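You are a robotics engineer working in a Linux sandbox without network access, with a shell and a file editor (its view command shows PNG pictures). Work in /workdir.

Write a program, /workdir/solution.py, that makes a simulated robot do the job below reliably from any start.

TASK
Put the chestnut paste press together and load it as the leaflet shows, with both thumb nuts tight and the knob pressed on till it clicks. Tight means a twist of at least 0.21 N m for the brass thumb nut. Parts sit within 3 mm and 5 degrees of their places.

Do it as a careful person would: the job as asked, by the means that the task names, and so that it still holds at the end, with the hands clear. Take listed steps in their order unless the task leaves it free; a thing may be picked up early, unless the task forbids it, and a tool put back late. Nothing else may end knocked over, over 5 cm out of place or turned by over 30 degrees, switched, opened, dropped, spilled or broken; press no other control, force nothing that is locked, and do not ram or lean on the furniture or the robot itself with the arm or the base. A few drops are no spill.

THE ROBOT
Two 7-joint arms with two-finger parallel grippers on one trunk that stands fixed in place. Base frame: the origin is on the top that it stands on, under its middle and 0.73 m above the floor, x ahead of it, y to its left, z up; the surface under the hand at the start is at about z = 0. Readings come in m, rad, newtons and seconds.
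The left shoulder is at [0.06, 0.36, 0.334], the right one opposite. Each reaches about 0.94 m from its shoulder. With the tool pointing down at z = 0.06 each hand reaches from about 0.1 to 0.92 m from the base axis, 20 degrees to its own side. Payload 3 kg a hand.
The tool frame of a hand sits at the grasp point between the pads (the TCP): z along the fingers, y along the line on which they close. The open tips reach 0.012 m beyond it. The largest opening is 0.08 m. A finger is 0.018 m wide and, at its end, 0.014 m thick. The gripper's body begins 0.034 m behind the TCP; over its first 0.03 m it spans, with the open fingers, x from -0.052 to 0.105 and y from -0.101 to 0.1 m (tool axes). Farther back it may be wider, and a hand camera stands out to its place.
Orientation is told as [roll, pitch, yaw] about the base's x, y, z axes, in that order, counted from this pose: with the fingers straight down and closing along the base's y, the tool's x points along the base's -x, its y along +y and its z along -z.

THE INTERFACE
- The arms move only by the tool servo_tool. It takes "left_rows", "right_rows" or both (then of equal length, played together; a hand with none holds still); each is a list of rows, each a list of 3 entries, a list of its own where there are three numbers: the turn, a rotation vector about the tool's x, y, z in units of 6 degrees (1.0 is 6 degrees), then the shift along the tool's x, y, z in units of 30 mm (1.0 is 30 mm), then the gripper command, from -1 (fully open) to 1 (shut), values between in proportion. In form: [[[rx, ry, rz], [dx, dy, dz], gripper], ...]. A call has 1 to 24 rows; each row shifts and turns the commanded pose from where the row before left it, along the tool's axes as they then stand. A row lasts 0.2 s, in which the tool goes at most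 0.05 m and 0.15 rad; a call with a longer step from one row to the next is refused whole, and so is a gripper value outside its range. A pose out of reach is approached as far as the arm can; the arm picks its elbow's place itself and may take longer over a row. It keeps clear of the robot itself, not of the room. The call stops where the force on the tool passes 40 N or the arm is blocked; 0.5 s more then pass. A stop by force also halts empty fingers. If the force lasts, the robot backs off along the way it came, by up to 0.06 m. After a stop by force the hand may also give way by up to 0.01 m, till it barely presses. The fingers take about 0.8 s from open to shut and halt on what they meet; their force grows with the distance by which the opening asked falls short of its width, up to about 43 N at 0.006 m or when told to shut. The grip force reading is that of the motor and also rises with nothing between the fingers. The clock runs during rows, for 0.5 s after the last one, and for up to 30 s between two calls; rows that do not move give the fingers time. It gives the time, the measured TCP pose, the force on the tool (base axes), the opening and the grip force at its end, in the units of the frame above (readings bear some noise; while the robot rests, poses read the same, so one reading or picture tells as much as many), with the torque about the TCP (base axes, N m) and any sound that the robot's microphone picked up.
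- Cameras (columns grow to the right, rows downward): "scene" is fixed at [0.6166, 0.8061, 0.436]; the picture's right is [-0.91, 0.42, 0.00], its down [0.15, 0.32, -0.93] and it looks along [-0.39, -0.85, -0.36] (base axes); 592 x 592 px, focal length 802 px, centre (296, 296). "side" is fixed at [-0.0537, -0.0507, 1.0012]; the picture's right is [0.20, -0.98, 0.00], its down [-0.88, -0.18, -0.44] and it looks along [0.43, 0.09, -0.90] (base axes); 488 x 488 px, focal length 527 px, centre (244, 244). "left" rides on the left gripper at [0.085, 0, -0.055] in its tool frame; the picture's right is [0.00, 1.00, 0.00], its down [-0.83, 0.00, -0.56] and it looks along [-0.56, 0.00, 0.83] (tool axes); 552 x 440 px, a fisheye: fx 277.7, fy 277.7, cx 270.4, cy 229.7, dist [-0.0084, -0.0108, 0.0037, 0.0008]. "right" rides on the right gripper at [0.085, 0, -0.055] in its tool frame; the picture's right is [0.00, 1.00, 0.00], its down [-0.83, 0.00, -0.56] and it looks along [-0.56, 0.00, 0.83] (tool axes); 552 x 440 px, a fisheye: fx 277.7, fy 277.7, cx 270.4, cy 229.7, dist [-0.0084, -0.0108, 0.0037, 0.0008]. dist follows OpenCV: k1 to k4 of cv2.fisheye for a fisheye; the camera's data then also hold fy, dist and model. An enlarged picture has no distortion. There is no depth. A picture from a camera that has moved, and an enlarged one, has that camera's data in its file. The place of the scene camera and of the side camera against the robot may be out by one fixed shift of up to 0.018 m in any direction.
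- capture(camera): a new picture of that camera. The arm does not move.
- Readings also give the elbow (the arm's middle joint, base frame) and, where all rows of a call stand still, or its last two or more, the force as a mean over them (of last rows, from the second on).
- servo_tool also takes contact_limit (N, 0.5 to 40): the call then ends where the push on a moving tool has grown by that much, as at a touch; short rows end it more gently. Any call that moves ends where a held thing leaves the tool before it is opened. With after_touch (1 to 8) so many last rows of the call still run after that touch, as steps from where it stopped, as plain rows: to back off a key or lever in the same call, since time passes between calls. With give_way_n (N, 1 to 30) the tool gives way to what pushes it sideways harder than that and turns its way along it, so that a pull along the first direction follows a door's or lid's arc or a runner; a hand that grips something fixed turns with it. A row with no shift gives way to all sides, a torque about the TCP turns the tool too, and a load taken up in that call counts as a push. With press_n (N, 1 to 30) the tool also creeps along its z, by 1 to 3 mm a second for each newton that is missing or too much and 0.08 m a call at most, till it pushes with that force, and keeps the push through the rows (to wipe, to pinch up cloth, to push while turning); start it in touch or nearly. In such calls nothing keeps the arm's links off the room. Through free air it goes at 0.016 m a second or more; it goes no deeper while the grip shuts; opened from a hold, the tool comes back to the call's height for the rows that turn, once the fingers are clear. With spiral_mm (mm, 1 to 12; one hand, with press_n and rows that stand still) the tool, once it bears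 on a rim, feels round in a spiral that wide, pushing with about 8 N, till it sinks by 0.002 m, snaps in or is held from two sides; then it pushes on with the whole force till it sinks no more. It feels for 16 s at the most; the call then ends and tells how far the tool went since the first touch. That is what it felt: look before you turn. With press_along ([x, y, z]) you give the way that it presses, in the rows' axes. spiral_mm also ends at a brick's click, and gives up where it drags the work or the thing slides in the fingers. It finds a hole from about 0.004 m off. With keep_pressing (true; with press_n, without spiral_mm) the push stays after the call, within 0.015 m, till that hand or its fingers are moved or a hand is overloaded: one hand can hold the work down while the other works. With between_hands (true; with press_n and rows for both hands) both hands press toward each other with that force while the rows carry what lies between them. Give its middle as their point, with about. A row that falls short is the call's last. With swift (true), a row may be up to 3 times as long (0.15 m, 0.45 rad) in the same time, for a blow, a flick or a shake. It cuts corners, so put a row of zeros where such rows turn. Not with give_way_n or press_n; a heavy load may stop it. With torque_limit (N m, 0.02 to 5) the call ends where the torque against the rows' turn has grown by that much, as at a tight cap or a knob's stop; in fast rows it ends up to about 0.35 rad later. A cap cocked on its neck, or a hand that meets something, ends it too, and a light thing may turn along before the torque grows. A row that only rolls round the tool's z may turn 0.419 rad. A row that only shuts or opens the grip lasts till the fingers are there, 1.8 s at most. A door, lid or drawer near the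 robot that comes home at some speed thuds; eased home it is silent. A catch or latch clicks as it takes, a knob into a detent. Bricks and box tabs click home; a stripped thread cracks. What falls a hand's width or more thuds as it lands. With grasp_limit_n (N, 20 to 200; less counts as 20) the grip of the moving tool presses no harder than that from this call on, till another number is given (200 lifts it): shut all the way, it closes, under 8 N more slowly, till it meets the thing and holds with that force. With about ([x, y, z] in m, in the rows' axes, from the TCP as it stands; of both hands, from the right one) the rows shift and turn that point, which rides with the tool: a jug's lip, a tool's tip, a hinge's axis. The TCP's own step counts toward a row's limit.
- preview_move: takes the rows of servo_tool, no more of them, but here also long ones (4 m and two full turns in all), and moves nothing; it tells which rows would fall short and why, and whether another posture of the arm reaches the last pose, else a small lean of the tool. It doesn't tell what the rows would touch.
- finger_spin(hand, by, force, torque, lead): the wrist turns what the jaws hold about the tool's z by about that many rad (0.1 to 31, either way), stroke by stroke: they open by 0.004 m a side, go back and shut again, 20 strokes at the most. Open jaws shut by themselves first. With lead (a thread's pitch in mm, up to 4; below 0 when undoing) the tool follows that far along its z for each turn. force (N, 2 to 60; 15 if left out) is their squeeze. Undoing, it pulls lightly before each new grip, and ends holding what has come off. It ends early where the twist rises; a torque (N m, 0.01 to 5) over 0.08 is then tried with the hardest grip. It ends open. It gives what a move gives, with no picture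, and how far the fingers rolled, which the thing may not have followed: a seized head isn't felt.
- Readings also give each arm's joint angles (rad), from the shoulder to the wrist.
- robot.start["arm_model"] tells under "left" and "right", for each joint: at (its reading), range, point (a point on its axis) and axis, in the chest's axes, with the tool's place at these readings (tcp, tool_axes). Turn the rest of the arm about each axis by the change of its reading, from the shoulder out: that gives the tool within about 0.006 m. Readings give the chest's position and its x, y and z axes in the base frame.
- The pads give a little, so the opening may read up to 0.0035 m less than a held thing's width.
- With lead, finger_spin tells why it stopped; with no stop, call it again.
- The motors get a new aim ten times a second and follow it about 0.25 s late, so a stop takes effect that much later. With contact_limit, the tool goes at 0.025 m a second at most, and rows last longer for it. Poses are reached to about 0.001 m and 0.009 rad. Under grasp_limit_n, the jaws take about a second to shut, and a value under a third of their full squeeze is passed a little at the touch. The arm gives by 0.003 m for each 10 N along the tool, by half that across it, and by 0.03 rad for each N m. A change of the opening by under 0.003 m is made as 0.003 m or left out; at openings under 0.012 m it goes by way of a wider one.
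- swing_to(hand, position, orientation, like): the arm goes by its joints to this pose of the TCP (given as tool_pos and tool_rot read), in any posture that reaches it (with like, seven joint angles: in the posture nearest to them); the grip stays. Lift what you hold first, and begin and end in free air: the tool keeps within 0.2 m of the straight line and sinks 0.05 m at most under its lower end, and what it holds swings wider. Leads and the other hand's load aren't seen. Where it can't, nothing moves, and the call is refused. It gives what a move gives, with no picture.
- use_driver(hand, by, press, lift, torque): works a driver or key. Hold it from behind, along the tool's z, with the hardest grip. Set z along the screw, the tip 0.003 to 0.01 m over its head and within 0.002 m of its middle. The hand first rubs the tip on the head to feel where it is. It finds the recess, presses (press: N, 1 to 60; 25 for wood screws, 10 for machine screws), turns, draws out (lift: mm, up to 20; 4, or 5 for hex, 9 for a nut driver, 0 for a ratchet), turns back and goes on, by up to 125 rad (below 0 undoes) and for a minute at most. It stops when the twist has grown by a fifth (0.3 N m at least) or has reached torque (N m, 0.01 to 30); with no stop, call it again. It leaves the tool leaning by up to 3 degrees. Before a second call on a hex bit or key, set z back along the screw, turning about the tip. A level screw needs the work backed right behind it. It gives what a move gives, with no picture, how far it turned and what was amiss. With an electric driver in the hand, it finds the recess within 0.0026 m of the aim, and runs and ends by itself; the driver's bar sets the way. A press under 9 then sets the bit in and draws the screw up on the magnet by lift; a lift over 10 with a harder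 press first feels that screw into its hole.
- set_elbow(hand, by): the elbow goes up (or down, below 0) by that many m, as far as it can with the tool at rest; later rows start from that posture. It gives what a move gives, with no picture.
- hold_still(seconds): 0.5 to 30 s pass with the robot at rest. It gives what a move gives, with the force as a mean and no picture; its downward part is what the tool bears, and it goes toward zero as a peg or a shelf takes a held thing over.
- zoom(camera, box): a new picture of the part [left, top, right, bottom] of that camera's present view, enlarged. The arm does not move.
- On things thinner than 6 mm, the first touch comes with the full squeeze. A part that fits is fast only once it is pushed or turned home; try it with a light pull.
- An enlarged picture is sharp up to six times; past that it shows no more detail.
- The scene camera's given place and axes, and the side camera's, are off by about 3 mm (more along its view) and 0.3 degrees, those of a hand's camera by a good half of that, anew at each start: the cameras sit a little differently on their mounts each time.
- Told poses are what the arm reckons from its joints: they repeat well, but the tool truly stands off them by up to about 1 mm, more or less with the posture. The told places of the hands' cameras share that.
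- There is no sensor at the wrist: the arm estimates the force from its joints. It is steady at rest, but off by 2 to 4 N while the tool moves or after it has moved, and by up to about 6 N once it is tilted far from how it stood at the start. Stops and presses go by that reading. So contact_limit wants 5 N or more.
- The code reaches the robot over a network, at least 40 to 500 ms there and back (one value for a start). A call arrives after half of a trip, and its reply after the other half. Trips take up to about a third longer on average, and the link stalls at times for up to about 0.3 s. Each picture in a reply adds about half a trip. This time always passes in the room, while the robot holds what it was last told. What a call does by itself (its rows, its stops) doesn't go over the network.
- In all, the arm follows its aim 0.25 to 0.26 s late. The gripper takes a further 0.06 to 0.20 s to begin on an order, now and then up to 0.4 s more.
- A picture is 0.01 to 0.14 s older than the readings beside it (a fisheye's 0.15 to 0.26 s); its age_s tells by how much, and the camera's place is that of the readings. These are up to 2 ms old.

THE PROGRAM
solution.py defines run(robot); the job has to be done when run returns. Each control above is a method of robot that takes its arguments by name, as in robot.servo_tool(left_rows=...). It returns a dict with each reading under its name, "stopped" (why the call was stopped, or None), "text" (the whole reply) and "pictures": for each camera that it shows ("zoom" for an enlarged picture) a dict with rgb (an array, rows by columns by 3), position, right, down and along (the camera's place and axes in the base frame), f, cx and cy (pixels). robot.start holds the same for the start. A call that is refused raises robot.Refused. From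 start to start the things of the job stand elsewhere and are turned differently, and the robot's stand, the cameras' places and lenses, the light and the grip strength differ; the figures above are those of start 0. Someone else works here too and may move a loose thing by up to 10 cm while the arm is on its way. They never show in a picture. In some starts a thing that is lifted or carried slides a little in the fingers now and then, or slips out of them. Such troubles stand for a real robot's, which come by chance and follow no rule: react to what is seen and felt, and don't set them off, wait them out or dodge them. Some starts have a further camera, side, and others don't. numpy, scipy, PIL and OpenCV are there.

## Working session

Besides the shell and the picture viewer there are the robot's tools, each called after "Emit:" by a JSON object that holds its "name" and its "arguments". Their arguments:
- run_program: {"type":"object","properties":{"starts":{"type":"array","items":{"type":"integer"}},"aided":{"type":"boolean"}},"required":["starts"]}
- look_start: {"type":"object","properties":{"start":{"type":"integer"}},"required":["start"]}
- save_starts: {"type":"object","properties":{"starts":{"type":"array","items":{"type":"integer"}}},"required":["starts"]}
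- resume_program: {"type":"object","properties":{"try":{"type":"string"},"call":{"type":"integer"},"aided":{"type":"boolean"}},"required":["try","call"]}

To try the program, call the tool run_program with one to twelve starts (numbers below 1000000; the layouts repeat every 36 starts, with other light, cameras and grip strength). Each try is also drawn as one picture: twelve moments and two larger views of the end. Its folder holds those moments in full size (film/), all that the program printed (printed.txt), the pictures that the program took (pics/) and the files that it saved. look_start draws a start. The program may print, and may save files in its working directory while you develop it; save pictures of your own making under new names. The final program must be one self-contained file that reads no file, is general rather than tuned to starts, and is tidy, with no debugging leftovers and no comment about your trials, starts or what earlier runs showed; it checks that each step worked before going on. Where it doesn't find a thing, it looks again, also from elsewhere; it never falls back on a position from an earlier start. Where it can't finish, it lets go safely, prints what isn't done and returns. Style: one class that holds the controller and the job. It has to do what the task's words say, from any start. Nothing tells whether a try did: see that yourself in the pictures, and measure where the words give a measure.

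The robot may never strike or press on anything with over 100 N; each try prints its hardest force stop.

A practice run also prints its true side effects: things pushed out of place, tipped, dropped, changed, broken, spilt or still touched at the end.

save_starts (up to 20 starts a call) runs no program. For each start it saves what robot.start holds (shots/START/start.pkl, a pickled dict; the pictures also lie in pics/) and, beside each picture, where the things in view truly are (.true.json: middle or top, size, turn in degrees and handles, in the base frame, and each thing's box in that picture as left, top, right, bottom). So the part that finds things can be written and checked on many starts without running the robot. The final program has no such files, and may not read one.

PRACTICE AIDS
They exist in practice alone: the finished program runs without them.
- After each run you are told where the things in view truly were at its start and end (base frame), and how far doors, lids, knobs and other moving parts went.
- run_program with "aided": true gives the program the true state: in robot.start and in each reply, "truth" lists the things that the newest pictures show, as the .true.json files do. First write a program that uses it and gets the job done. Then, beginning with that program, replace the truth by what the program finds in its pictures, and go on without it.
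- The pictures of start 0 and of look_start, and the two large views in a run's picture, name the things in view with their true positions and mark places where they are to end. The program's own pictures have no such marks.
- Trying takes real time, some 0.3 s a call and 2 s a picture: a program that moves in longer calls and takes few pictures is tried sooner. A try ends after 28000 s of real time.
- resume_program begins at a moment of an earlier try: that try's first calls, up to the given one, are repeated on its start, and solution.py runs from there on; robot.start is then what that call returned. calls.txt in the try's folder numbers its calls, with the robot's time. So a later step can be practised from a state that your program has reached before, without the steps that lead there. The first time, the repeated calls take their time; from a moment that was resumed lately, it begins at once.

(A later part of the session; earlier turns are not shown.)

```bash
cd /workdir && ls -la . src dev && wc -l src/*.py
```

```text
.:
total 64
drwxr-xr-x  8 agent agent  4096 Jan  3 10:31 .
drwxr-xr-x 22 root  root   4096 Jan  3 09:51 ..
drwxr-xr-x  2 agent agent  4096 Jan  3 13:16 dev
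drwxr-xr-x  2 agent agent  4096 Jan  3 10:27 pics
drwxr-xr-x 34 agent agent  4096 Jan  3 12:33 runs
drwxr-xr-x 22 agent agent  4096 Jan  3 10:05 shots
-rw-r--r--  1 agent agent 25255 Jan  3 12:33 solution.py
drwxr-xr-x  2 agent agent  4096 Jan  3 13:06 src
drwxr-xr-x  3 agent agent  4096 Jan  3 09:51 start0

dev:
total 136
drwxr-xr-x 2 agent agent 4096 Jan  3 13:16 .
drwxr-xr-x 8 agent agent 4096 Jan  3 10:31 ..
-rw-r--r-- 1 agent agent 3860 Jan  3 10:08 base.py
-rw-r--r-- 1 agent agent 5797 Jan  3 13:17 dims.py
-rw-r--r-- 1 agent agent  842 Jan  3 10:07 e1.py
-rw-r--r-- 1 agent agent  552 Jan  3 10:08 e2.py
-rw-r--r-- 1 agent agent 1956 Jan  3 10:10 e3.py
-rw-r--r-- 1 agent agent 1886 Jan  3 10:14 e4.py
-rw-r--r-- 1 agent agent 2495 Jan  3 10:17 e5.py
-rw-r--r-- 1 agent agent 1193 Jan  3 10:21 e6.py
-rw-r--r-- 1 agent agent 1855 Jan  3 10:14 kin.py
-rw-r--r-- 1 agent agent 2663 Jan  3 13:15 lib.py
-rw-r--r-- 1 agent agent 2048 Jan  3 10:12 m1.py
-rw-r--r-- 1 agent agent 1639 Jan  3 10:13 m2.py
-rw-r--r-- 1 agent agent 1828 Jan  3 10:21 m3.py
-rw-r--r-- 1 agent agent 5894 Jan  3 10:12 meas.py
-rw-r--r-- 1 agent agent  501 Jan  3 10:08 mont.py
-rw-r--r-- 1 agent agent 9704 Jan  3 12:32 p1.py
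-rw-r--r-- 1 agent agent  672 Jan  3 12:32 p2.py
-rwxr-xr-x 1 agent agent  176 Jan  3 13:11 par.sh
-rw-r--r-- 1 agent agent  511 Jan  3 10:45 showshots.py
-rw-r--r-- 1 agent agent  454 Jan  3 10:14 t1.py
-rw-r--r-- 1 agent agent  584 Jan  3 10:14 t2.py
-rw-r--r-- 1 agent agent  386 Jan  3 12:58 v1.py
-rw-r--r-- 1 agent agent 2427 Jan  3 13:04 v2.py
-rw-r--r-- 1 agent agent  557 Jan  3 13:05 v3.py
-rw-r--r-- 1 agent agent 1281 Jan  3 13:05 v4.py
-rw-r--r-- 1 agent agent 1581 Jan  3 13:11 v5.py
-rw-r--r-- 1 agent agent 1073 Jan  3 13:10 v6.py
-rw-r--r-- 1 agent agent  762 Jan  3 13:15 v7.py

src:
total 56
drwxr-xr-x 2 agent agent  4096 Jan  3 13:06 .
drwxr-xr-x 8 agent agent  4096 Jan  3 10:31 ..
-rw-r--r-- 1 agent agent  2394 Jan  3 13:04 a_geom.py
-rw-r--r-- 1 agent agent  4526 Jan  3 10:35 b_kin.py
-rw-r--r-- 1 agent agent  6047 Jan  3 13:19 c_parts.py
-rw-r--r-- 1 agent agent  4666 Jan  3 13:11 d_room.py
-rw-r--r-- 1 agent agent 11894 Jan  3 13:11 e_vision.py
-rw-r--r-- 1 agent agent  7113 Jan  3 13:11 f_find.py
   93 src/a_geom.py
   98 src/b_kin.py
  123 src/c_parts.py
  113 src/d_room.py
  240 src/e_vision.py
  147 src/f_find.py
  814 total
```

```bash
cd /workdir && cat src/a_geom.py src/b_kin.py src/c_parts.py
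```

```text
"""Assembles and loads the chestnut paste press, in the order of its leaflet.

Lengths are in millimetres and angles in radians; a pose is a 4 x 4 matrix in the base frame.
"""
from types import SimpleNamespace as Record

import cv2
import numpy as np
from scipy.spatial.transform import Rotation

DEG = np.pi / 180


# ----------------------------------------------------------------------------------------------
# Poses
# ----------------------------------------------------------------------------------------------

def spin(axis, angle):
    """Rotation matrices about the x (0), y (1) or z (2) axis."""
    angle = np.asarray(angle, float)
    out = np.zeros(angle.shape + (3, 3))
    i, j = (axis + 1) % 3, (axis + 2) % 3
    out[..., axis, axis] = 1
    out[..., i, i] = out[..., j, j] = np.cos(angle)
    out[..., j, i] = np.sin(angle)
    out[..., i, j] = -np.sin(angle)
    return out


def frame(position=(0, 0, 0), rotation=np.eye(3)):
    out = np.eye(4)
    out[:3, :3], out[:3, 3] = rotation, position
    return out


def upright(position, yaw=0.0):
    return frame(position, spin(2, yaw))


def shifted(pose, shift):
    return frame(pose[:3, 3] + shift, pose[:3, :3])


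def raised(pose, height):
    return shifted(pose, (0, 0, height))


def apply(pose, points):
    return np.asarray(points) @ pose[:3, :3].T + pose[:3, 3]


def inverse(pose):
    return np.linalg.inv(pose)


def yaw_of(pose):
    return np.arctan2(pose[1, 0] - pose[0, 1], pose[0, 0] + pose[1, 1])


def lean_of(pose):
    return np.arccos(np.clip(pose[2, 2], -1, 1))


def turn_between(start, goal):
    """The rotation vector from one pose to another, in the first one's axes."""
    return Rotation.from_matrix(start[:3, :3].T @ goal[:3, :3]).as_rotvec()


def turned(vector):
    return Rotation.from_rotvec(vector).as_matrix()


def norm(vectors):
    return np.linalg.norm(vectors, axis=-1)


def unit(vectors):
    return vectors / (norm(vectors)[..., None] + 1e-12)


def circle(radius, z=0, x=0, y=0, count=24):
    angles = (np.arange(count) + 0.5) * 2 * np.pi / count
    return np.c_[x + radius * np.cos(angles), y + radius * np.sin(angles), np.full(count, z)]


FINGERS_DOWN = np.diag([-1.0, 1.0, -1.0])


def tool_axes(yaw, tilt=0.0):
    """The tool turned about the vertical and tilted about the line on which its jaws close."""
    return spin(2, yaw) @ spin(1, tilt) @ FINGERS_DOWN


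# ----------------------------------------------------------------------------------------------
# The robot's arms and hands
# ----------------------------------------------------------------------------------------------

SIDES = {"left": -1, "right": 1}
JOINT_LOW = np.array([-2.862, -1.728, -2.862, 0.105, -2.862, -0.576, -3.648])
JOINT_HIGH = np.array([2.862, 1.728, 2.862, 3.037, 2.862, 3.124, 2.077])
UPPER_ARM, FOREARM, HAND_LINK = np.array([[82.5, 0, 316], [-82.5, 0, 384], [-88, 0, 207]])
PARKED = np.array([-1.0, -0.5, 0, 2.3, 0, 1.34, 0])
PARKED_BACK = np.array([-2.1, -0.2, 0, 2.2, 0, 1.6, 0])
FINGER_TIP = 12

# The hand without its fingers, as boxes in the tool frame: (x from, to, y from, to, z from, to).
HAND_BOXES = [(-22, 22, -101, 101, -50, -33), (-31, 31, -101, 101, -105, -50),
              (-52, -27, -16, 16, -86, -44), (66, 105, -14, 14, -74, -35),
              (25, 85, -13, 13, -102, -60), (-44, 44, -22, 22, -190, -103),
              (-35, 35, -92, 50, -190, -103)]


def shoulder(hand):
    return np.array([60.0, -360.0 * SIDES[hand], 334.0])


def forward(hand, joints):
    """The tool's pose and the places of the elbow and the wrist."""
    side = SIDES[hand]
    upper = spin(2, side * joints[0]) @ spin(1, joints[1]) @ spin(2, side * joints[2])
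    lower = upper @ spin(1, joints[3])
    last = lower @ spin(2, side * joints[4]) @ spin(1, joints[5])
    elbow = shoulder(hand) + upper @ UPPER_ARM
    wrist = elbow + lower @ FOREARM
    return frame(wrist + last @ HAND_LINK, last @ spin(2, side * joints[6])), elbow, wrist


def postures(hand, pose):
    """All joint angles that reach a pose, for a fine sweep of the last joint."""
    side = SIDES[hand]
    q7 = np.linspace(JOINT_LOW[6], JOINT_HIGH[6], 500)
    last = pose[:3, :3] @ spin(2, -side * q7)
    reach = pose[:3, 3] - last @ HAND_LINK - shoulder(hand)
    local = np.einsum("nij,ni->nj", last, reach)
    a, b = norm(UPPER_ARM), norm(FOREARM)
    crook = np.arctan2(UPPER_ARM[0], UPPER_ARM[2]) - np.arctan2(FOREARM[0], FOREARM[2])
    with np.errstate(invalid="ignore"):
        q4 = np.arccos((norm(reach) ** 2 - a * a - b * b) / (2 * a * b)) + crook
        span = spin(1, -q4) @ UPPER_ARM + FOREARM
        spread = np.arccos(span[:, 2] / np.hypot(local[:, 0], local[:, 2]))
    found = []
    for q6 in np.arctan2(-local[:, 0], local[:, 2]) + np.array([spread, -spread]):
        fifth = last @ spin(1, -q6)
        seen = np.einsum("nij,ni->nj", fifth, reach) * span[:, :1]
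        q5 = -np.arctan2(seen[:, 1], seen[:, 0])
        upper = fifth @ spin(2, -q5) @ spin(1, -q4)
        for k in (1, -1):
            found.append(np.c_[side * np.arctan2(k * upper[:, 1, 2], k * upper[:, 0, 2]),
                               k * np.arccos(np.clip(upper[:, 2, 2], -1, 1)),
                               side * np.arctan2(k * upper[:, 2, 1], -k * upper[:, 2, 0]), q4,
                               side * q5, (q6 - JOINT_LOW[5]) % (2 * np.pi) + JOINT_LOW[5], q7])
    found = np.vstack(found)
    return found[((found > JOINT_LOW + 0.03) & (found < JOINT_HIGH - 0.03)).all(1)]


def easiest_posture(hand, pose, near=None):
    """The least strained joint angles for a pose, and their strain (infinite if there are none)."""
    found = postures(hand, pose)
    found = found[(abs(found[:, 2]) < 1.2) & (abs(found[:, 4]) < 1.6) & (found[:, 3] > 0.65)]
    if near is not None:
        found = found[abs(found - near).max(1) < 1.2]
    if not len(found):
        return None, np.inf
    room = np.minimum(found - JOINT_LOW, JOINT_HIGH - found)
    strain = (3 * np.exp(-room / 0.15).sum(1) + 2 * found[:, 2] ** 2 + 0.5 * found[:, 4] ** 2
              + 3 * np.exp((0.65 - found[:, 3]) / 0.15))
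    return found[strain.argmin()], strain.min()


def box_skin(box, spacing=6):
    """Points on the surface of a box."""
    ticks = [np.linspace(low, high, int((high - low) / spacing) + 2)
             for low, high in zip(box[::2], box[1::2])]
    grid = np.stack(np.meshgrid(*ticks), -1).reshape(-1, 3)
    return grid[((grid == box[::2]) | (grid == box[1::2])).any(1)]


def finger_boxes(opening):
    gap = opening / 2
    one = [(-9, 9, gap, gap + 14, -6, FINGER_TIP), (-11, 11, gap + 2, gap + 20, -16, -6),
           (-11, 11, gap + 2, gap + 26, -34, -16)]
    return one + [(x0, x1, -y1, -y0, z0, z1) for x0, x1, y0, y1, z0, z1 in one]


HAND_SKIN = np.vstack([box_skin(box) for box in HAND_BOXES])


def hand_skin(opening):
    return np.vstack([HAND_SKIN] + [box_skin(box, 4) for box in finger_boxes(opening)])


# ----------------------------------------------------------------------------------------------
# The parts of the press
# ----------------------------------------------------------------------------------------------

POST = 62
POST_TOP = 178


def line_edge(start, end):
    """An edge is a row of points, each followed by the direction in which the edge runs there."""
    start, way = np.array(start, float), np.subtract(end, start)
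    count = int(norm(way) / 1.5) + 1
    return np.c_[start + np.outer(np.arange(count) + 0.5, way / count), np.tile(unit(way), (count, 1))]


def rim_edge(x, radius, z):
    points = circle(radius, count=int(3 * radius) + 10)
    return np.c_[points + (x, 0, z), np.cross((0, 0, 1), unit(points))]


def slab_edges(a, b, corner, top):
    edges = []
    for z in (0, top):
        for side in (-1, 1):
            edges.append(line_edge((corner - a, side * b, z), (a - corner, side * b, z)))
            edges.append(line_edge((side * a, corner - b, z), (side * a, b - corner, z)))
    return edges


def tubes_of(x, outline):
    """A turned body as a stack of tubes: x, inner and outer radius, underside and top."""
    corners = np.array(outline, float)
    (r0, z0), (r1, z1) = corners.T, np.roll(corners, 1, 0).T
    levels = np.unique(np.r_[z0, *(np.arange(min(a, b), max(a, b), 2.5)
                                   for a, b in zip(z0[r0 != r1], z1[r0 != r1]))])
    tubes = []
    for low, high in zip(levels, levels[1:]):
        z = (low + high) / 2
        cut = (z0 < z) != (z1 < z)
        radii = r0[cut] + (r1 - r0)[cut] * (z - z0[cut]) / (z1 - z0)[cut]
        tubes.append((x, radii.min(), radii.max(), low, high))
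    return tubes


def shape(*lathes, slab=None, holes=()):
    """Turned bodies (x, outline as (radius, z) corners) and a slab with round holes (x, radius).

    A slab is (half length, half width, corner radius, thickness).
    """
    rims = [(x, r, z) for x, outline in lathes for r, z in outline if r]
    rims += [(x, r, z) for x, r in holes for z in (0, slab[3])]
    return Record(lathes=lathes, slab=slab, holes=holes,
                  creases=np.vstack([rim_edge(*rim) for rim in rims] + (slab_edges(*slab) if slab else [])),
                  tubes=np.array([tube for lathe in lathes for tube in tubes_of(*lathe)]).reshape(-1, 5),
                  height=max(z for _, _, z in rims) if slab else max(z for _, z in lathes[0][1]),
                  radius=np.hypot(*slab[:2]) if slab else max(r for _, r, _ in rims))


def turned_part(*outline):
    return shape((0, outline))


POST_OUTLINE = ((0, 18), (7.9, 18), (7.9, 62), (3.95, 62), (3.95, 176.8), (2.8, 178), (0, 178))
SHAPES = {
    "base": shape((-POST, POST_OUTLINE), (POST, POST_OUTLINE),
                  (0, ((23.8, 18), (27.3, 18), (27.3, 23.5), (23.8, 23.5))), slab=(94.9, 54.8, 12, 18)),
    "cup": turned_part((0, 0), (20.7, 0), (27.1, 21), (25.6, 21), (0, 3)),
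    "shelf": shape(slab=(77.9, 27.95, 0, 8), holes=((-POST, 4.9), (0, 18.6), (POST, 4.9))),
    "die": turned_part((0, 0), (17.5, 0), (17.5, 8.5), (27.1, 8.5), (27.1, 15.5), (26.5, 16), (19.6, 16),
                       (19.6, 26.6), (18.4, 30), (0, 30)),
    "ring": turned_part((20.85, 0), (26.5, 0), (26.95, 0.5), (26.95, 6.5), (26.5, 7), (20.85, 7),
                        (20.05, 6.2), (20.05, 0.8)),
    "barrel": turned_part((20.35, 0), (24.7, 0), (24.7, 50), (20.35, 50)),
    "paste": turned_part((0, 0), (17.1, 0), (18.4, 1.3), (18.4, 34), (17.4, 35), (0, 35)),
    "piston": turned_part((0, 0), (19.1, 0), (19.5, 0.7), (19.5, 11.3), (18.7, 12.2), (6.05, 12.2),
                          (6.05, 75.1), (4, 75.1), (4, 84), (3, 85), (0, 85)),
    "sleeve": turned_part((4.6, 0), (8.5, 0), (9, 0.5), (9, 81.5), (8.5, 82), (5.45, 82), (4.6, 81.15)),
    "bar": shape(slab=(77.9, 16.9, 0, 10), holes=((-POST, 4.8), (0, 10.6), (POST, 4.8))),
    "bush": turned_part((6.6, 0), (9.65, 0), (9.65, 10.3), (15, 10.3), (15, 17.5), (14.5, 18), (7.25, 18),
                        (6.6, 17.35)),
    "nut": turned_part((4.3, 0), (7.9, 0), (7.9, 4.4), (13.95, 4.4), (13.95, 13.5), (13.45, 14), (5.15, 14),
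                       (4.3, 13.2)),
    "knob": turned_part((0, 0), (12.9, 0), (12.9, 11.6), (19, 11.6), (19, 19), (17.7, 21.5), (0, 25)),
}

# The edges of the robot's own wide open pads, by which each hand camera is set right.
PAD_LINES = [((8.95, 42.5, 9.9), (8.8, 53.2, 10.3)), ((8.6, 49.5, 9.5), (8.9, 49.4, -3.4)),
             ((8.8, 54.2, 9.1), (9, 54.25, -3.4)), ((7.5, 48, -5.45), (-6.7, 48, -5.4)),
             ((-8.3, 47.2, -5.3), (-8.9, 42.4, -4.8))]
SHAPES["pads"] = Record(lathes=(), tubes=(), slab=None, creases=np.vstack(
    [line_edge(*np.multiply(line, (1, side, 1))) for line in PAD_LINES for side in (1, -1)]))


def step(kind, seat, entry, width, tip, at=0, spots=((0, 0),), short=0):
    """One step of the leaflet.

    The part ends with its underside at the height seat, at the distance at along the line of
    the posts; its underside meets what guides it at the height entry. It is gripped across width
    at one of the spots, with the finger tips tip above its underside, and is let go short of
    its seat where the hand cannot follow it all the way.
    """
    return Record(kind=kind, seat=seat, entry=entry, width=width, tip=tip, at=at, spots=spots,
                  short=short)


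LEAFLET = [
    step("cup", 18, 22, 54, 10),
    step("shelf", 62, POST_TOP, 11.7, 1.5, spots=((0, -22.15), (0, 22.15))),
    step("die", 62, 70, 39, 19),
    step("ring", 78, 92, 7, 2.5, spots=((0, -23.2), (0, 23.2)), short=12.5),
    step("barrel", 85, 92, 49.2, 33),
    step("paste", 92, 135, 36.8, 25, short=20),
    step("piston", 127, 135, 12, 57),
    step("sleeve", 70, POST_TOP, 18, 71, at=-POST),
    step("sleeve", 70, POST_TOP, 18, 71, at=POST),
    step("bar", 152, POST_TOP, 34, 2, spots=((-42, 0), (42, 0))),
    step("bush", 152, 212, 30, 12.5, short=5),
    step("nut", 162, POST_TOP, 28, 8, at=-POST),
    step("nut", 162, POST_TOP, 28, 8, at=POST),
    step("knob", 203, 212, 38, 10),
]
```

```bash
cd /workdir && cat src/d_room.py src/e_vision.py
```

```text
# ----------------------------------------------------------------------------------------------
# The room as a map of heights
# ----------------------------------------------------------------------------------------------

CELL = 2
MAP_CORNER = np.array([-300, -1000])
MAP_SIZE = (650, 1000)
MARGINS = (0, 2, 4, 6, 10, 14, 20, 30, 64)
ROBOT_FRONT = 200
TALLEST = 280
LEAFLET_SLOPE = 1.65
CELLS = np.moveaxis(np.indices(MAP_SIZE + (1,)), 0, -1)[:, :, 0] * CELL + (*(MAP_CORNER + CELL / 2), 0)


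def cell_middles(z):
    return CELLS + (0, 0, z)


def grown(mask, margin):
    return cv2.distanceTransform((~mask).astype(np.uint8), cv2.DIST_L2, 5) * CELL <= margin


def cell_of(points):
    index = ((points[..., :2] - MAP_CORNER) // CELL).astype(int)
    return np.clip(index[..., 0], 0, MAP_SIZE[0] - 1), np.clip(index[..., 1], 0, MAP_SIZE[1] - 1)


def stamp(heights, outline, top):
    """Raises the map to top within the convex hull of some points."""
    corners = np.round(((outline[:, :2] - MAP_CORNER) / CELL - 0.5)[:, ::-1] * 16).astype(np.int32)
    patch = cv2.fillConvexPoly(np.zeros(MAP_SIZE, np.uint8), cv2.convexHull(corners), 1, shift=4)
    np.maximum(heights, top, out=heights, where=patch > 0)


def stamp_part(heights, kind, pose, holes=True):
    form = SHAPES[kind]
    if form.slab:
        a, b, _, top = form.slab
        corners = apply(pose, [(x, y, top) for x in (-a, a) for y in (-b, b)])
        stamp(heights, corners, corners[:, 2].max())
    for x, outline in form.lathes:
        for radius, z in outline:
            rim = apply(pose, circle(radius, z, x))
            stamp(heights, rim, rim[:, 2].max())


def robot_heights():
    """The robot's feet and the leaning pole between them, with the room that the arms leave."""
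    heights = np.zeros(MAP_SIZE, np.float32)
    stamp(heights, circle(65), 65)
    stamp(heights, np.array([(x, y) for x in (-100, 80) for y in (-38, 38)]), 120)
    for z in range(100, 700, 25):
        stamp(heights, np.vstack([circle(36, 0, 5 - z / 5), circle(36, 0, -200)]), z + 25)
    for hand in SIDES:
        x, y, _ = shoulder(hand)
        stamp(heights, np.vstack([circle(88, 0, x, y), circle(100, 0, x - 70, y)]), 140)
        stamp(heights, circle(80, 0, x, y), 400)
    return heights


def stamp_shoulder(heights, hand, joints):
    """The housing and the upper arm of an arm that stands idle."""
    x, y, _ = shoulder(hand)
    dx, dy, _ = spin(2, SIDES[hand] * joints[0]) @ (0, 62, 0)
    stamp(heights, np.vstack([circle(82, 0, x + dx, y + dy), circle(82, 0, x - dx, y - dy)]), 420)
    stamp(heights, circle(95, 0, x, y), 700)


def widened(heights):
    """The map grown sideways by each of the margins."""
    maps = [heights]
    for more in np.diff(MARGINS) // CELL:
        disc = cv2.getStructuringElement(cv2.MORPH_ELLIPSE, (2 * more + 1,) * 2)
        maps.append(cv2.dilate(maps[-1], disc))
    return np.array(maps)


def clearance(maps, points):
    """The widest of the margins that the points keep from everything; -1 if they touch."""
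    i, j = cell_of(points)
    kept = int((maps[:-1, i, j] < points[:, 2]).all(1).sum())
    return MARGINS[kept - 1] if kept else -1


def arm_is_clear(maps, hand, joints):
    """Whether wrist and forearm pass over everything but the arm's own foot."""
    pose, elbow, wrist = forward(hand, joints)
    points = np.vstack([np.linspace(elbow, wrist, 9), apply(pose, [(0, 0, -207)])])
    points = points[norm(points[:, :2] - shoulder(hand)[:2]) > 145]
    return bool((maps[-1][cell_of(points)] < points[:, 2] - 62).all())


def route(maps, hand, start, goal, skin, splits=4):
    """Postures to swing through, so that each leg is nearly straight and clear of the room."""
    line = np.linspace(start, goal, 13)
    poses = [forward(hand, joints)[0] for joints in line]
    path = np.array([pose[:3, 3] for pose in poses])
    stray = norm(path - np.linspace(path[0], path[-1], len(path))).max()
    rooms = [clearance(maps, apply(pose, skin)) for pose in poses]
    if not splits or (stray < 150 and path[:, 2].min() > min(path[0, 2], path[-1, 2]) - 30
                      and min(rooms) >= min(rooms[0], rooms[-1], 30)):
        return [goal]
    way = (path[0] + path[-1]) / 2 - shoulder(hand)
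    way[0] = min(way[0], 420)
    if norm(way[:2]) < 380:
        way[:2] = 380 * unit(path[6, :2] - shoulder(hand)[:2])
    way[2] = max(way[2], 0) + 10
    middle, _ = easiest_posture(hand, frame(shoulder(hand) + way, poses[6][:3, :3]), line[6])
    middle = line[6] if middle is None else middle
    return (route(maps, hand, start, middle, skin, splits - 1)
            + route(maps, hand, middle, goal, skin, splits - 1))


# ----------------------------------------------------------------------------------------------
# Pictures
# ----------------------------------------------------------------------------------------------

def told_eye(picture):
    """The camera's pose as the robot tells it."""
    axes = Rotation.from_matrix(np.c_[picture["right"], picture["down"], picture["along"]])
    return frame(1000 * np.array(picture["position"]), axes.as_matrix())


def lens_of(picture):
    return Record(focus=np.array([picture["f"], picture.get("fy", picture["f"])]),
                  centre=np.array([picture["cx"], picture["cy"]]) - 0.5,
                  bends=picture.get("dist"), size=np.array(picture["rgb"].shape[1::-1]))


def through(lens, points):
    """The pixels at which points, given in the camera's axes, appear."""
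    flat, depth = points[..., :2], np.maximum(points[..., 2:], 1)
    if lens.bends is None:
        return flat / depth * lens.focus.astype(points.dtype) + lens.centre.astype(points.dtype)
    angle = np.arctan2(norm(flat)[..., None], depth)
    bent = angle * np.polyval([*lens.bends[::-1], 1], angle ** 2)
    return unit(flat) * bent * lens.focus + lens.centre


def project(view, points):
    return through(view.lens, apply(inverse(view.eye), points))


def sample(image, pixels):
    """An image at any array of pixels; zero outside it."""
    flat = pixels.astype(np.float32).reshape(-1, 2)
    table = np.pad(flat, ((0, 1000 - len(flat) % 1000), (0, 0))).reshape(-1, 1000, 2)
    found = cv2.remap(image, table, None, cv2.INTER_LINEAR).reshape(-1, *image.shape[2:])
    return found[:len(flat)].reshape(pixels.shape[:-1] + image.shape[2:])


def view_of(picture, tool, mount):
    """A picture of a hand camera, with what is worked out from it once."""
    rgb = cv2.GaussianBlur(picture["rgb"].astype(np.float32), (0, 0), 0.8)
    slope = (cv2.Sobel(rgb, -1, 1, 0) + 1j * cv2.Sobel(rgb, -1, 0, 1)) / 8
    power = (abs(slope) ** 2).sum(2)
    grain = np.sqrt(np.percentile(power[power > 0], 35))
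    grain_lines = -(slope ** 2).sum(2) / (power + (3 * grain + 1) ** 2)
    view = Record(rgb=rgb, tints=tints_of(rgb), grain=grain, lines=np.dstack([grain_lines.real, grain_lines.imag]),
                  fields={}, matches={}, lens=lens_of(picture), tool=tool, eye=tool @ mount,
                  open=np.zeros(rgb.shape[:2], np.uint8))
    view.open[3:-3, 3:-3] = 1
    return view


def tints_of(rgb):
    """Brightness, greenness and warmth of each pixel, against those of the green table."""
    red, green, blue = np.log(cv2.GaussianBlur(rgb, (0, 0), 1) + 10).transpose(2, 0, 1)
    tints = np.dstack([green, green - (red + blue) / 2, red - blue])
    greenish = tints[(tints[..., 1] > 0.045) & (tints[..., 1] < 0.13) & (tints[..., 2] < 0.4)]
    return tints - (np.median(greenish, 0) if len(greenish) > 3000 else np.float32([5, 0.08, 0.05]))


def mask_hand(view, opening):
    for box in finger_boxes(opening) + [(-31, 31, y, y + 40, -50, -33) for y in range(-100, 100, 40)]:
        corners = project(view, apply(view.tool, box_skin(box, 15)))
        cv2.fillConvexPoly(view.open, cv2.convexHull(np.clip(corners, -3000, 3000).astype(np.int32)), 0)


def in_sight(view, points):
    """Whether points lie in the picture and not behind the hand."""
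    return sample(view.open, project(view, points)) > 0


# ----------------------------------------------------------------------------------------------
# Fitting the parts' edges to pictures
# ----------------------------------------------------------------------------------------------

def outline_edges(form, eye):
    """The lines along which turned bodies curve out of an eye's sight."""
    edges = []
    for x, outline in form.lathes:
        bearing, distance = np.arctan2(eye[1], eye[0] - x), np.hypot(eye[1], eye[0] - x)
        for (r0, z0), (r1, z1) in zip(outline, outline[1:] + outline[:1]):
            if abs(z1 - z0) > 3 and r0 and r1:
                level = r0 + (r1 - r0) * (eye[2] - z0) / (z1 - z0)
                if abs(level) < distance:
                    for angle in bearing + np.array([1, -1]) * np.arccos(level / distance):
                        c, s = np.cos(angle), np.sin(angle)
                        edges.append(line_edge((x + r0 * c, r0 * s, z0), (x + r1 * c, r1 * s, z1)))
    return edges


def hidden_by(body, points, eye, skin=0.25):
    """Whether a body lies between points and the eye."""
    form = SHAPES[body.kind]
    local = inverse(body.pose)
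    start = apply(local, points)
    way = apply(local, eye) - start + 1e-9
    hidden = np.zeros(len(points), bool)
    if form.slab:
        a, b, _, top = form.slab
        cuts = (np.array([[(-a, -b, 0)], [(a, b, top)]]) + [[[skin]], [[-skin]]] - start) / way
        enter, leave = np.maximum(cuts.min(0).max(1), 0), np.minimum(cuts.max(0).min(1), 1)
        ends = start[:, :2] + np.array([enter, leave])[..., None] * way[:, :2]
        hidden = enter < leave
        for x, radius in form.holes:
            hidden &= norm(ends - (x, 0)).max(0) > radius + skin
    if body.kind != "barrel":
        for x, inner, outer, low, high in form.tubes:
            flat = start[:, :2] - (x, 0)
            cuts = np.clip((np.array([[low + skin], [high - skin]]) - start[:, 2]) / way[:, 2], 0, 1)
            nearest = np.clip(-(flat * way[:, :2]).sum(1) / (way[:, :2] ** 2).sum(1), cuts.min(0), cuts.max(0))
            radii = norm(flat + np.array([nearest, *cuts])[..., None] * way[:, :2])
            hidden |= ((cuts[0] != cuts[1]) & (radii[0] < outer - skin)
                       & (radii[1:].max(0) > (inner + skin if inner else -1)))
    return hidden


def edges_seen(body, eye, others=()):
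    """The edges of a body that nothing hides from an eye."""
    form = SHAPES[body.kind]
    edges = np.vstack([form.creases] + outline_edges(form, apply(inverse(body.pose), eye)))
    edges = np.c_[apply(body.pose, edges[:, :3]), edges[:, 3:] @ body.pose[:3, :3].T]
    for other in [body] + [other for other in others if other is not body]:
        edges = edges[~hidden_by(other, edges[:, :3], eye)]
    return edges


def edges_shown(view, body, others=()):
    edges = edges_seen(body, view.eye[:3, 3], others)
    return edges[in_sight(view, edges[:, :3])]


def line_field(view, blur):
    """The direction of the picture's lines, blurred by some pixels, and where they are in sight."""
    blur = max(round(blur, 1), 0.3)
    if blur not in view.fields:
        field = np.dstack([cv2.GaussianBlur(view.lines, (0, 0), blur), np.ones_like(view.open)])
        view.fields = {blur: (field * view.open[..., None]).astype(np.float32)}
    return view.fields[blur]


def agreement(view, edges, shifts, blur):
    """For each shift of some edges: how many of their points lie on like lines, and are in sight."""
    local = inverse(view.eye)
    points = apply(local, edges[:, :3]).astype(np.float32)
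    moves = (shifts @ local[:3, :3].T).astype(np.float32)
    middle = points + moves.mean(0)
    runs = through(view.lens, middle + edges[:, 3:] @ local[:3, :3].T) - through(view.lens, middle)
    runs = (unit(runs) @ (1, 1j)) ** 2
    field = line_field(view, blur * view.lens.focus[0] / norm(middle.mean(0)))
    sums = []
    for some in np.array_split(moves, len(moves) // 4000 + 1):
        found = sample(field, through(view.lens, points + some[:, None]))
        sums.append(np.c_[found[..., 0] @ runs.real + found[..., 1] @ runs.imag, found[..., 2].sum(1)])
    return np.vstack(sums).T


def offsets_to_picture(view, edges, reach):
    """For each edge point: the way across the edge, how far the picture's edge lies along that way
    (looking about reach far) and how distinct it is."""
    points, runs = edges[:, :3], edges[:, 3:]
    rays = points - view.eye[:3, 3]
    across = unit(np.cross(rays, runs))
    pixel = (norm(rays) / view.lens.focus[0])[:, None]
    width = max(reach / np.median(pixel), 1)
    steps = np.arange(-round(3 * width) - 1, round(3 * width) + 1.1, 0.5)
    paths = points[:, None] + (steps * pixel)[..., None] * across[:, None]
    shades = sum(sample(view.rgb, project(view, paths + (k * pixel * runs)[:, None])) for k in (-2, 0, 2)) / 3
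    slope = norm(shades[:, 3:] - shades[:, :-3]) / 1.5
    before, here, after = slope[:, :-2], slope[:, 1:-1], slope[:, 2:]
    places = steps[1:-4] + 0.75 + 0.25 * (before - after) / np.minimum(before - 2 * here + after, -1e-6)
    strength = ((here >= before) & (here > after)) * here ** 2 / (here ** 2 + (3 * view.grain + 1) ** 2)
    rank = strength * (1 + 0.15 * np.log1p(here)) * np.exp(-0.5 * (places / width) ** 2)
    best = np.arange(len(points)), rank.argmax(1)
    found = np.clip(places[best], steps[0], steps[-1])
    return across, found * pixel[:, 0], strength[best] / (1 + (found / width) ** 2) ** 2


def group(bodies, spread):
    """Bodies that move as one. Spread is how far they may be off, in the first one's axes:
    along x, y and z, and about them in degrees."""
    return Record(bodies=bodies, spread=np.multiply(spread, (1, 1, 1, DEG, DEG, DEG)) + 1e-6, moved=np.zeros(6))


def move_group(members, motion):
    pivot = members.bodies[0].pose
    change = pivot @ frame(motion[:3], turned(motion[3:])) @ inverse(pivot)
    for body in members.bodies:
        body.pose = change @ body.pose
    members.moved += motion


def fit(views, groups, others=(), reaches=(1.2, 0.9, 0.6, 0.45, 0.3, 0.25, 0.2, 0.2)):
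    """Moves groups of bodies until their edges lie on those in the pictures."""
    bodies = list({id(body): body for members in groups for body in members.bodies}.values())
    spread = np.concatenate([members.spread for members in groups])
    for reach in reaches:
        rows = [np.diag(1 / spread)]
        wanted = [-np.concatenate([members.moved for members in groups]) / spread]
        for view in views:
            for body in bodies:
                edges = edges_shown(view, body, [*bodies, *others])
                if not len(edges):
                    continue
                across, offset, trust = offsets_to_picture(view, edges, reach)
                weight = np.sqrt(trust) / (0.5 + reach)
                effects = []
                for members in groups:
                    pivot = members.bodies[0].pose
                    arm, way = apply(inverse(pivot), edges[:, :3]), across @ pivot[:3, :3]
                    effects.append(np.c_[way, np.cross(arm, way)] * any(body is b for b in members.bodies))
                rows.append(np.hstack(effects) * weight[:, None])
                wanted.append(offset * weight)
        motions = np.linalg.lstsq(np.vstack(rows) * spread, np.concatenate(wanted), rcond=None)[0] * spread
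        for members, motion in zip(groups, motions.reshape(-1, 6)):
            move_group(members, motion)


def best_shift(views, bodies, shifts, others=(), blur=0.3):
    """The one of some shifts that lays bodies best on the pictures."""
    scores = np.zeros(len(shifts))
    for view in views:
        edges = np.vstack([edges_shown(view, body, [*bodies, *others]) for body in bodies])
        if len(edges):
            scores += agreement(view, edges[::len(edges) // 400 + 1], shifts, blur)[0]
    return shifts[scores.argmax()]


def lattice(reach, spacing):
    """Points around the origin, as far as reach along x, y and z."""
    ticks = [np.arange(-(far // spacing), far // spacing + 1) * spacing for far in reach]
    return np.stack(np.meshgrid(*ticks, indexing="ij"), -1).reshape(-1, 3)


def mount_error(view):
    """How far the wide open pads appear from where they are, in the tool's axes."""
    pads = Record(kind="pads", pose=view.tool)
    shifts = lattice((9, 5, 9), 0.6) @ view.tool[:3, :3].T
    pads.pose = shifted(pads.pose, best_shift([view], [pads], shifts))
    fit([view], [group([pads], (2, 2, 2, 0, 0, 0))], reaches=(0.6, 0.4, 0.3, 0.3, 0.3))
    return apply(inverse(view.tool), pads.pose[:3, 3])
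```

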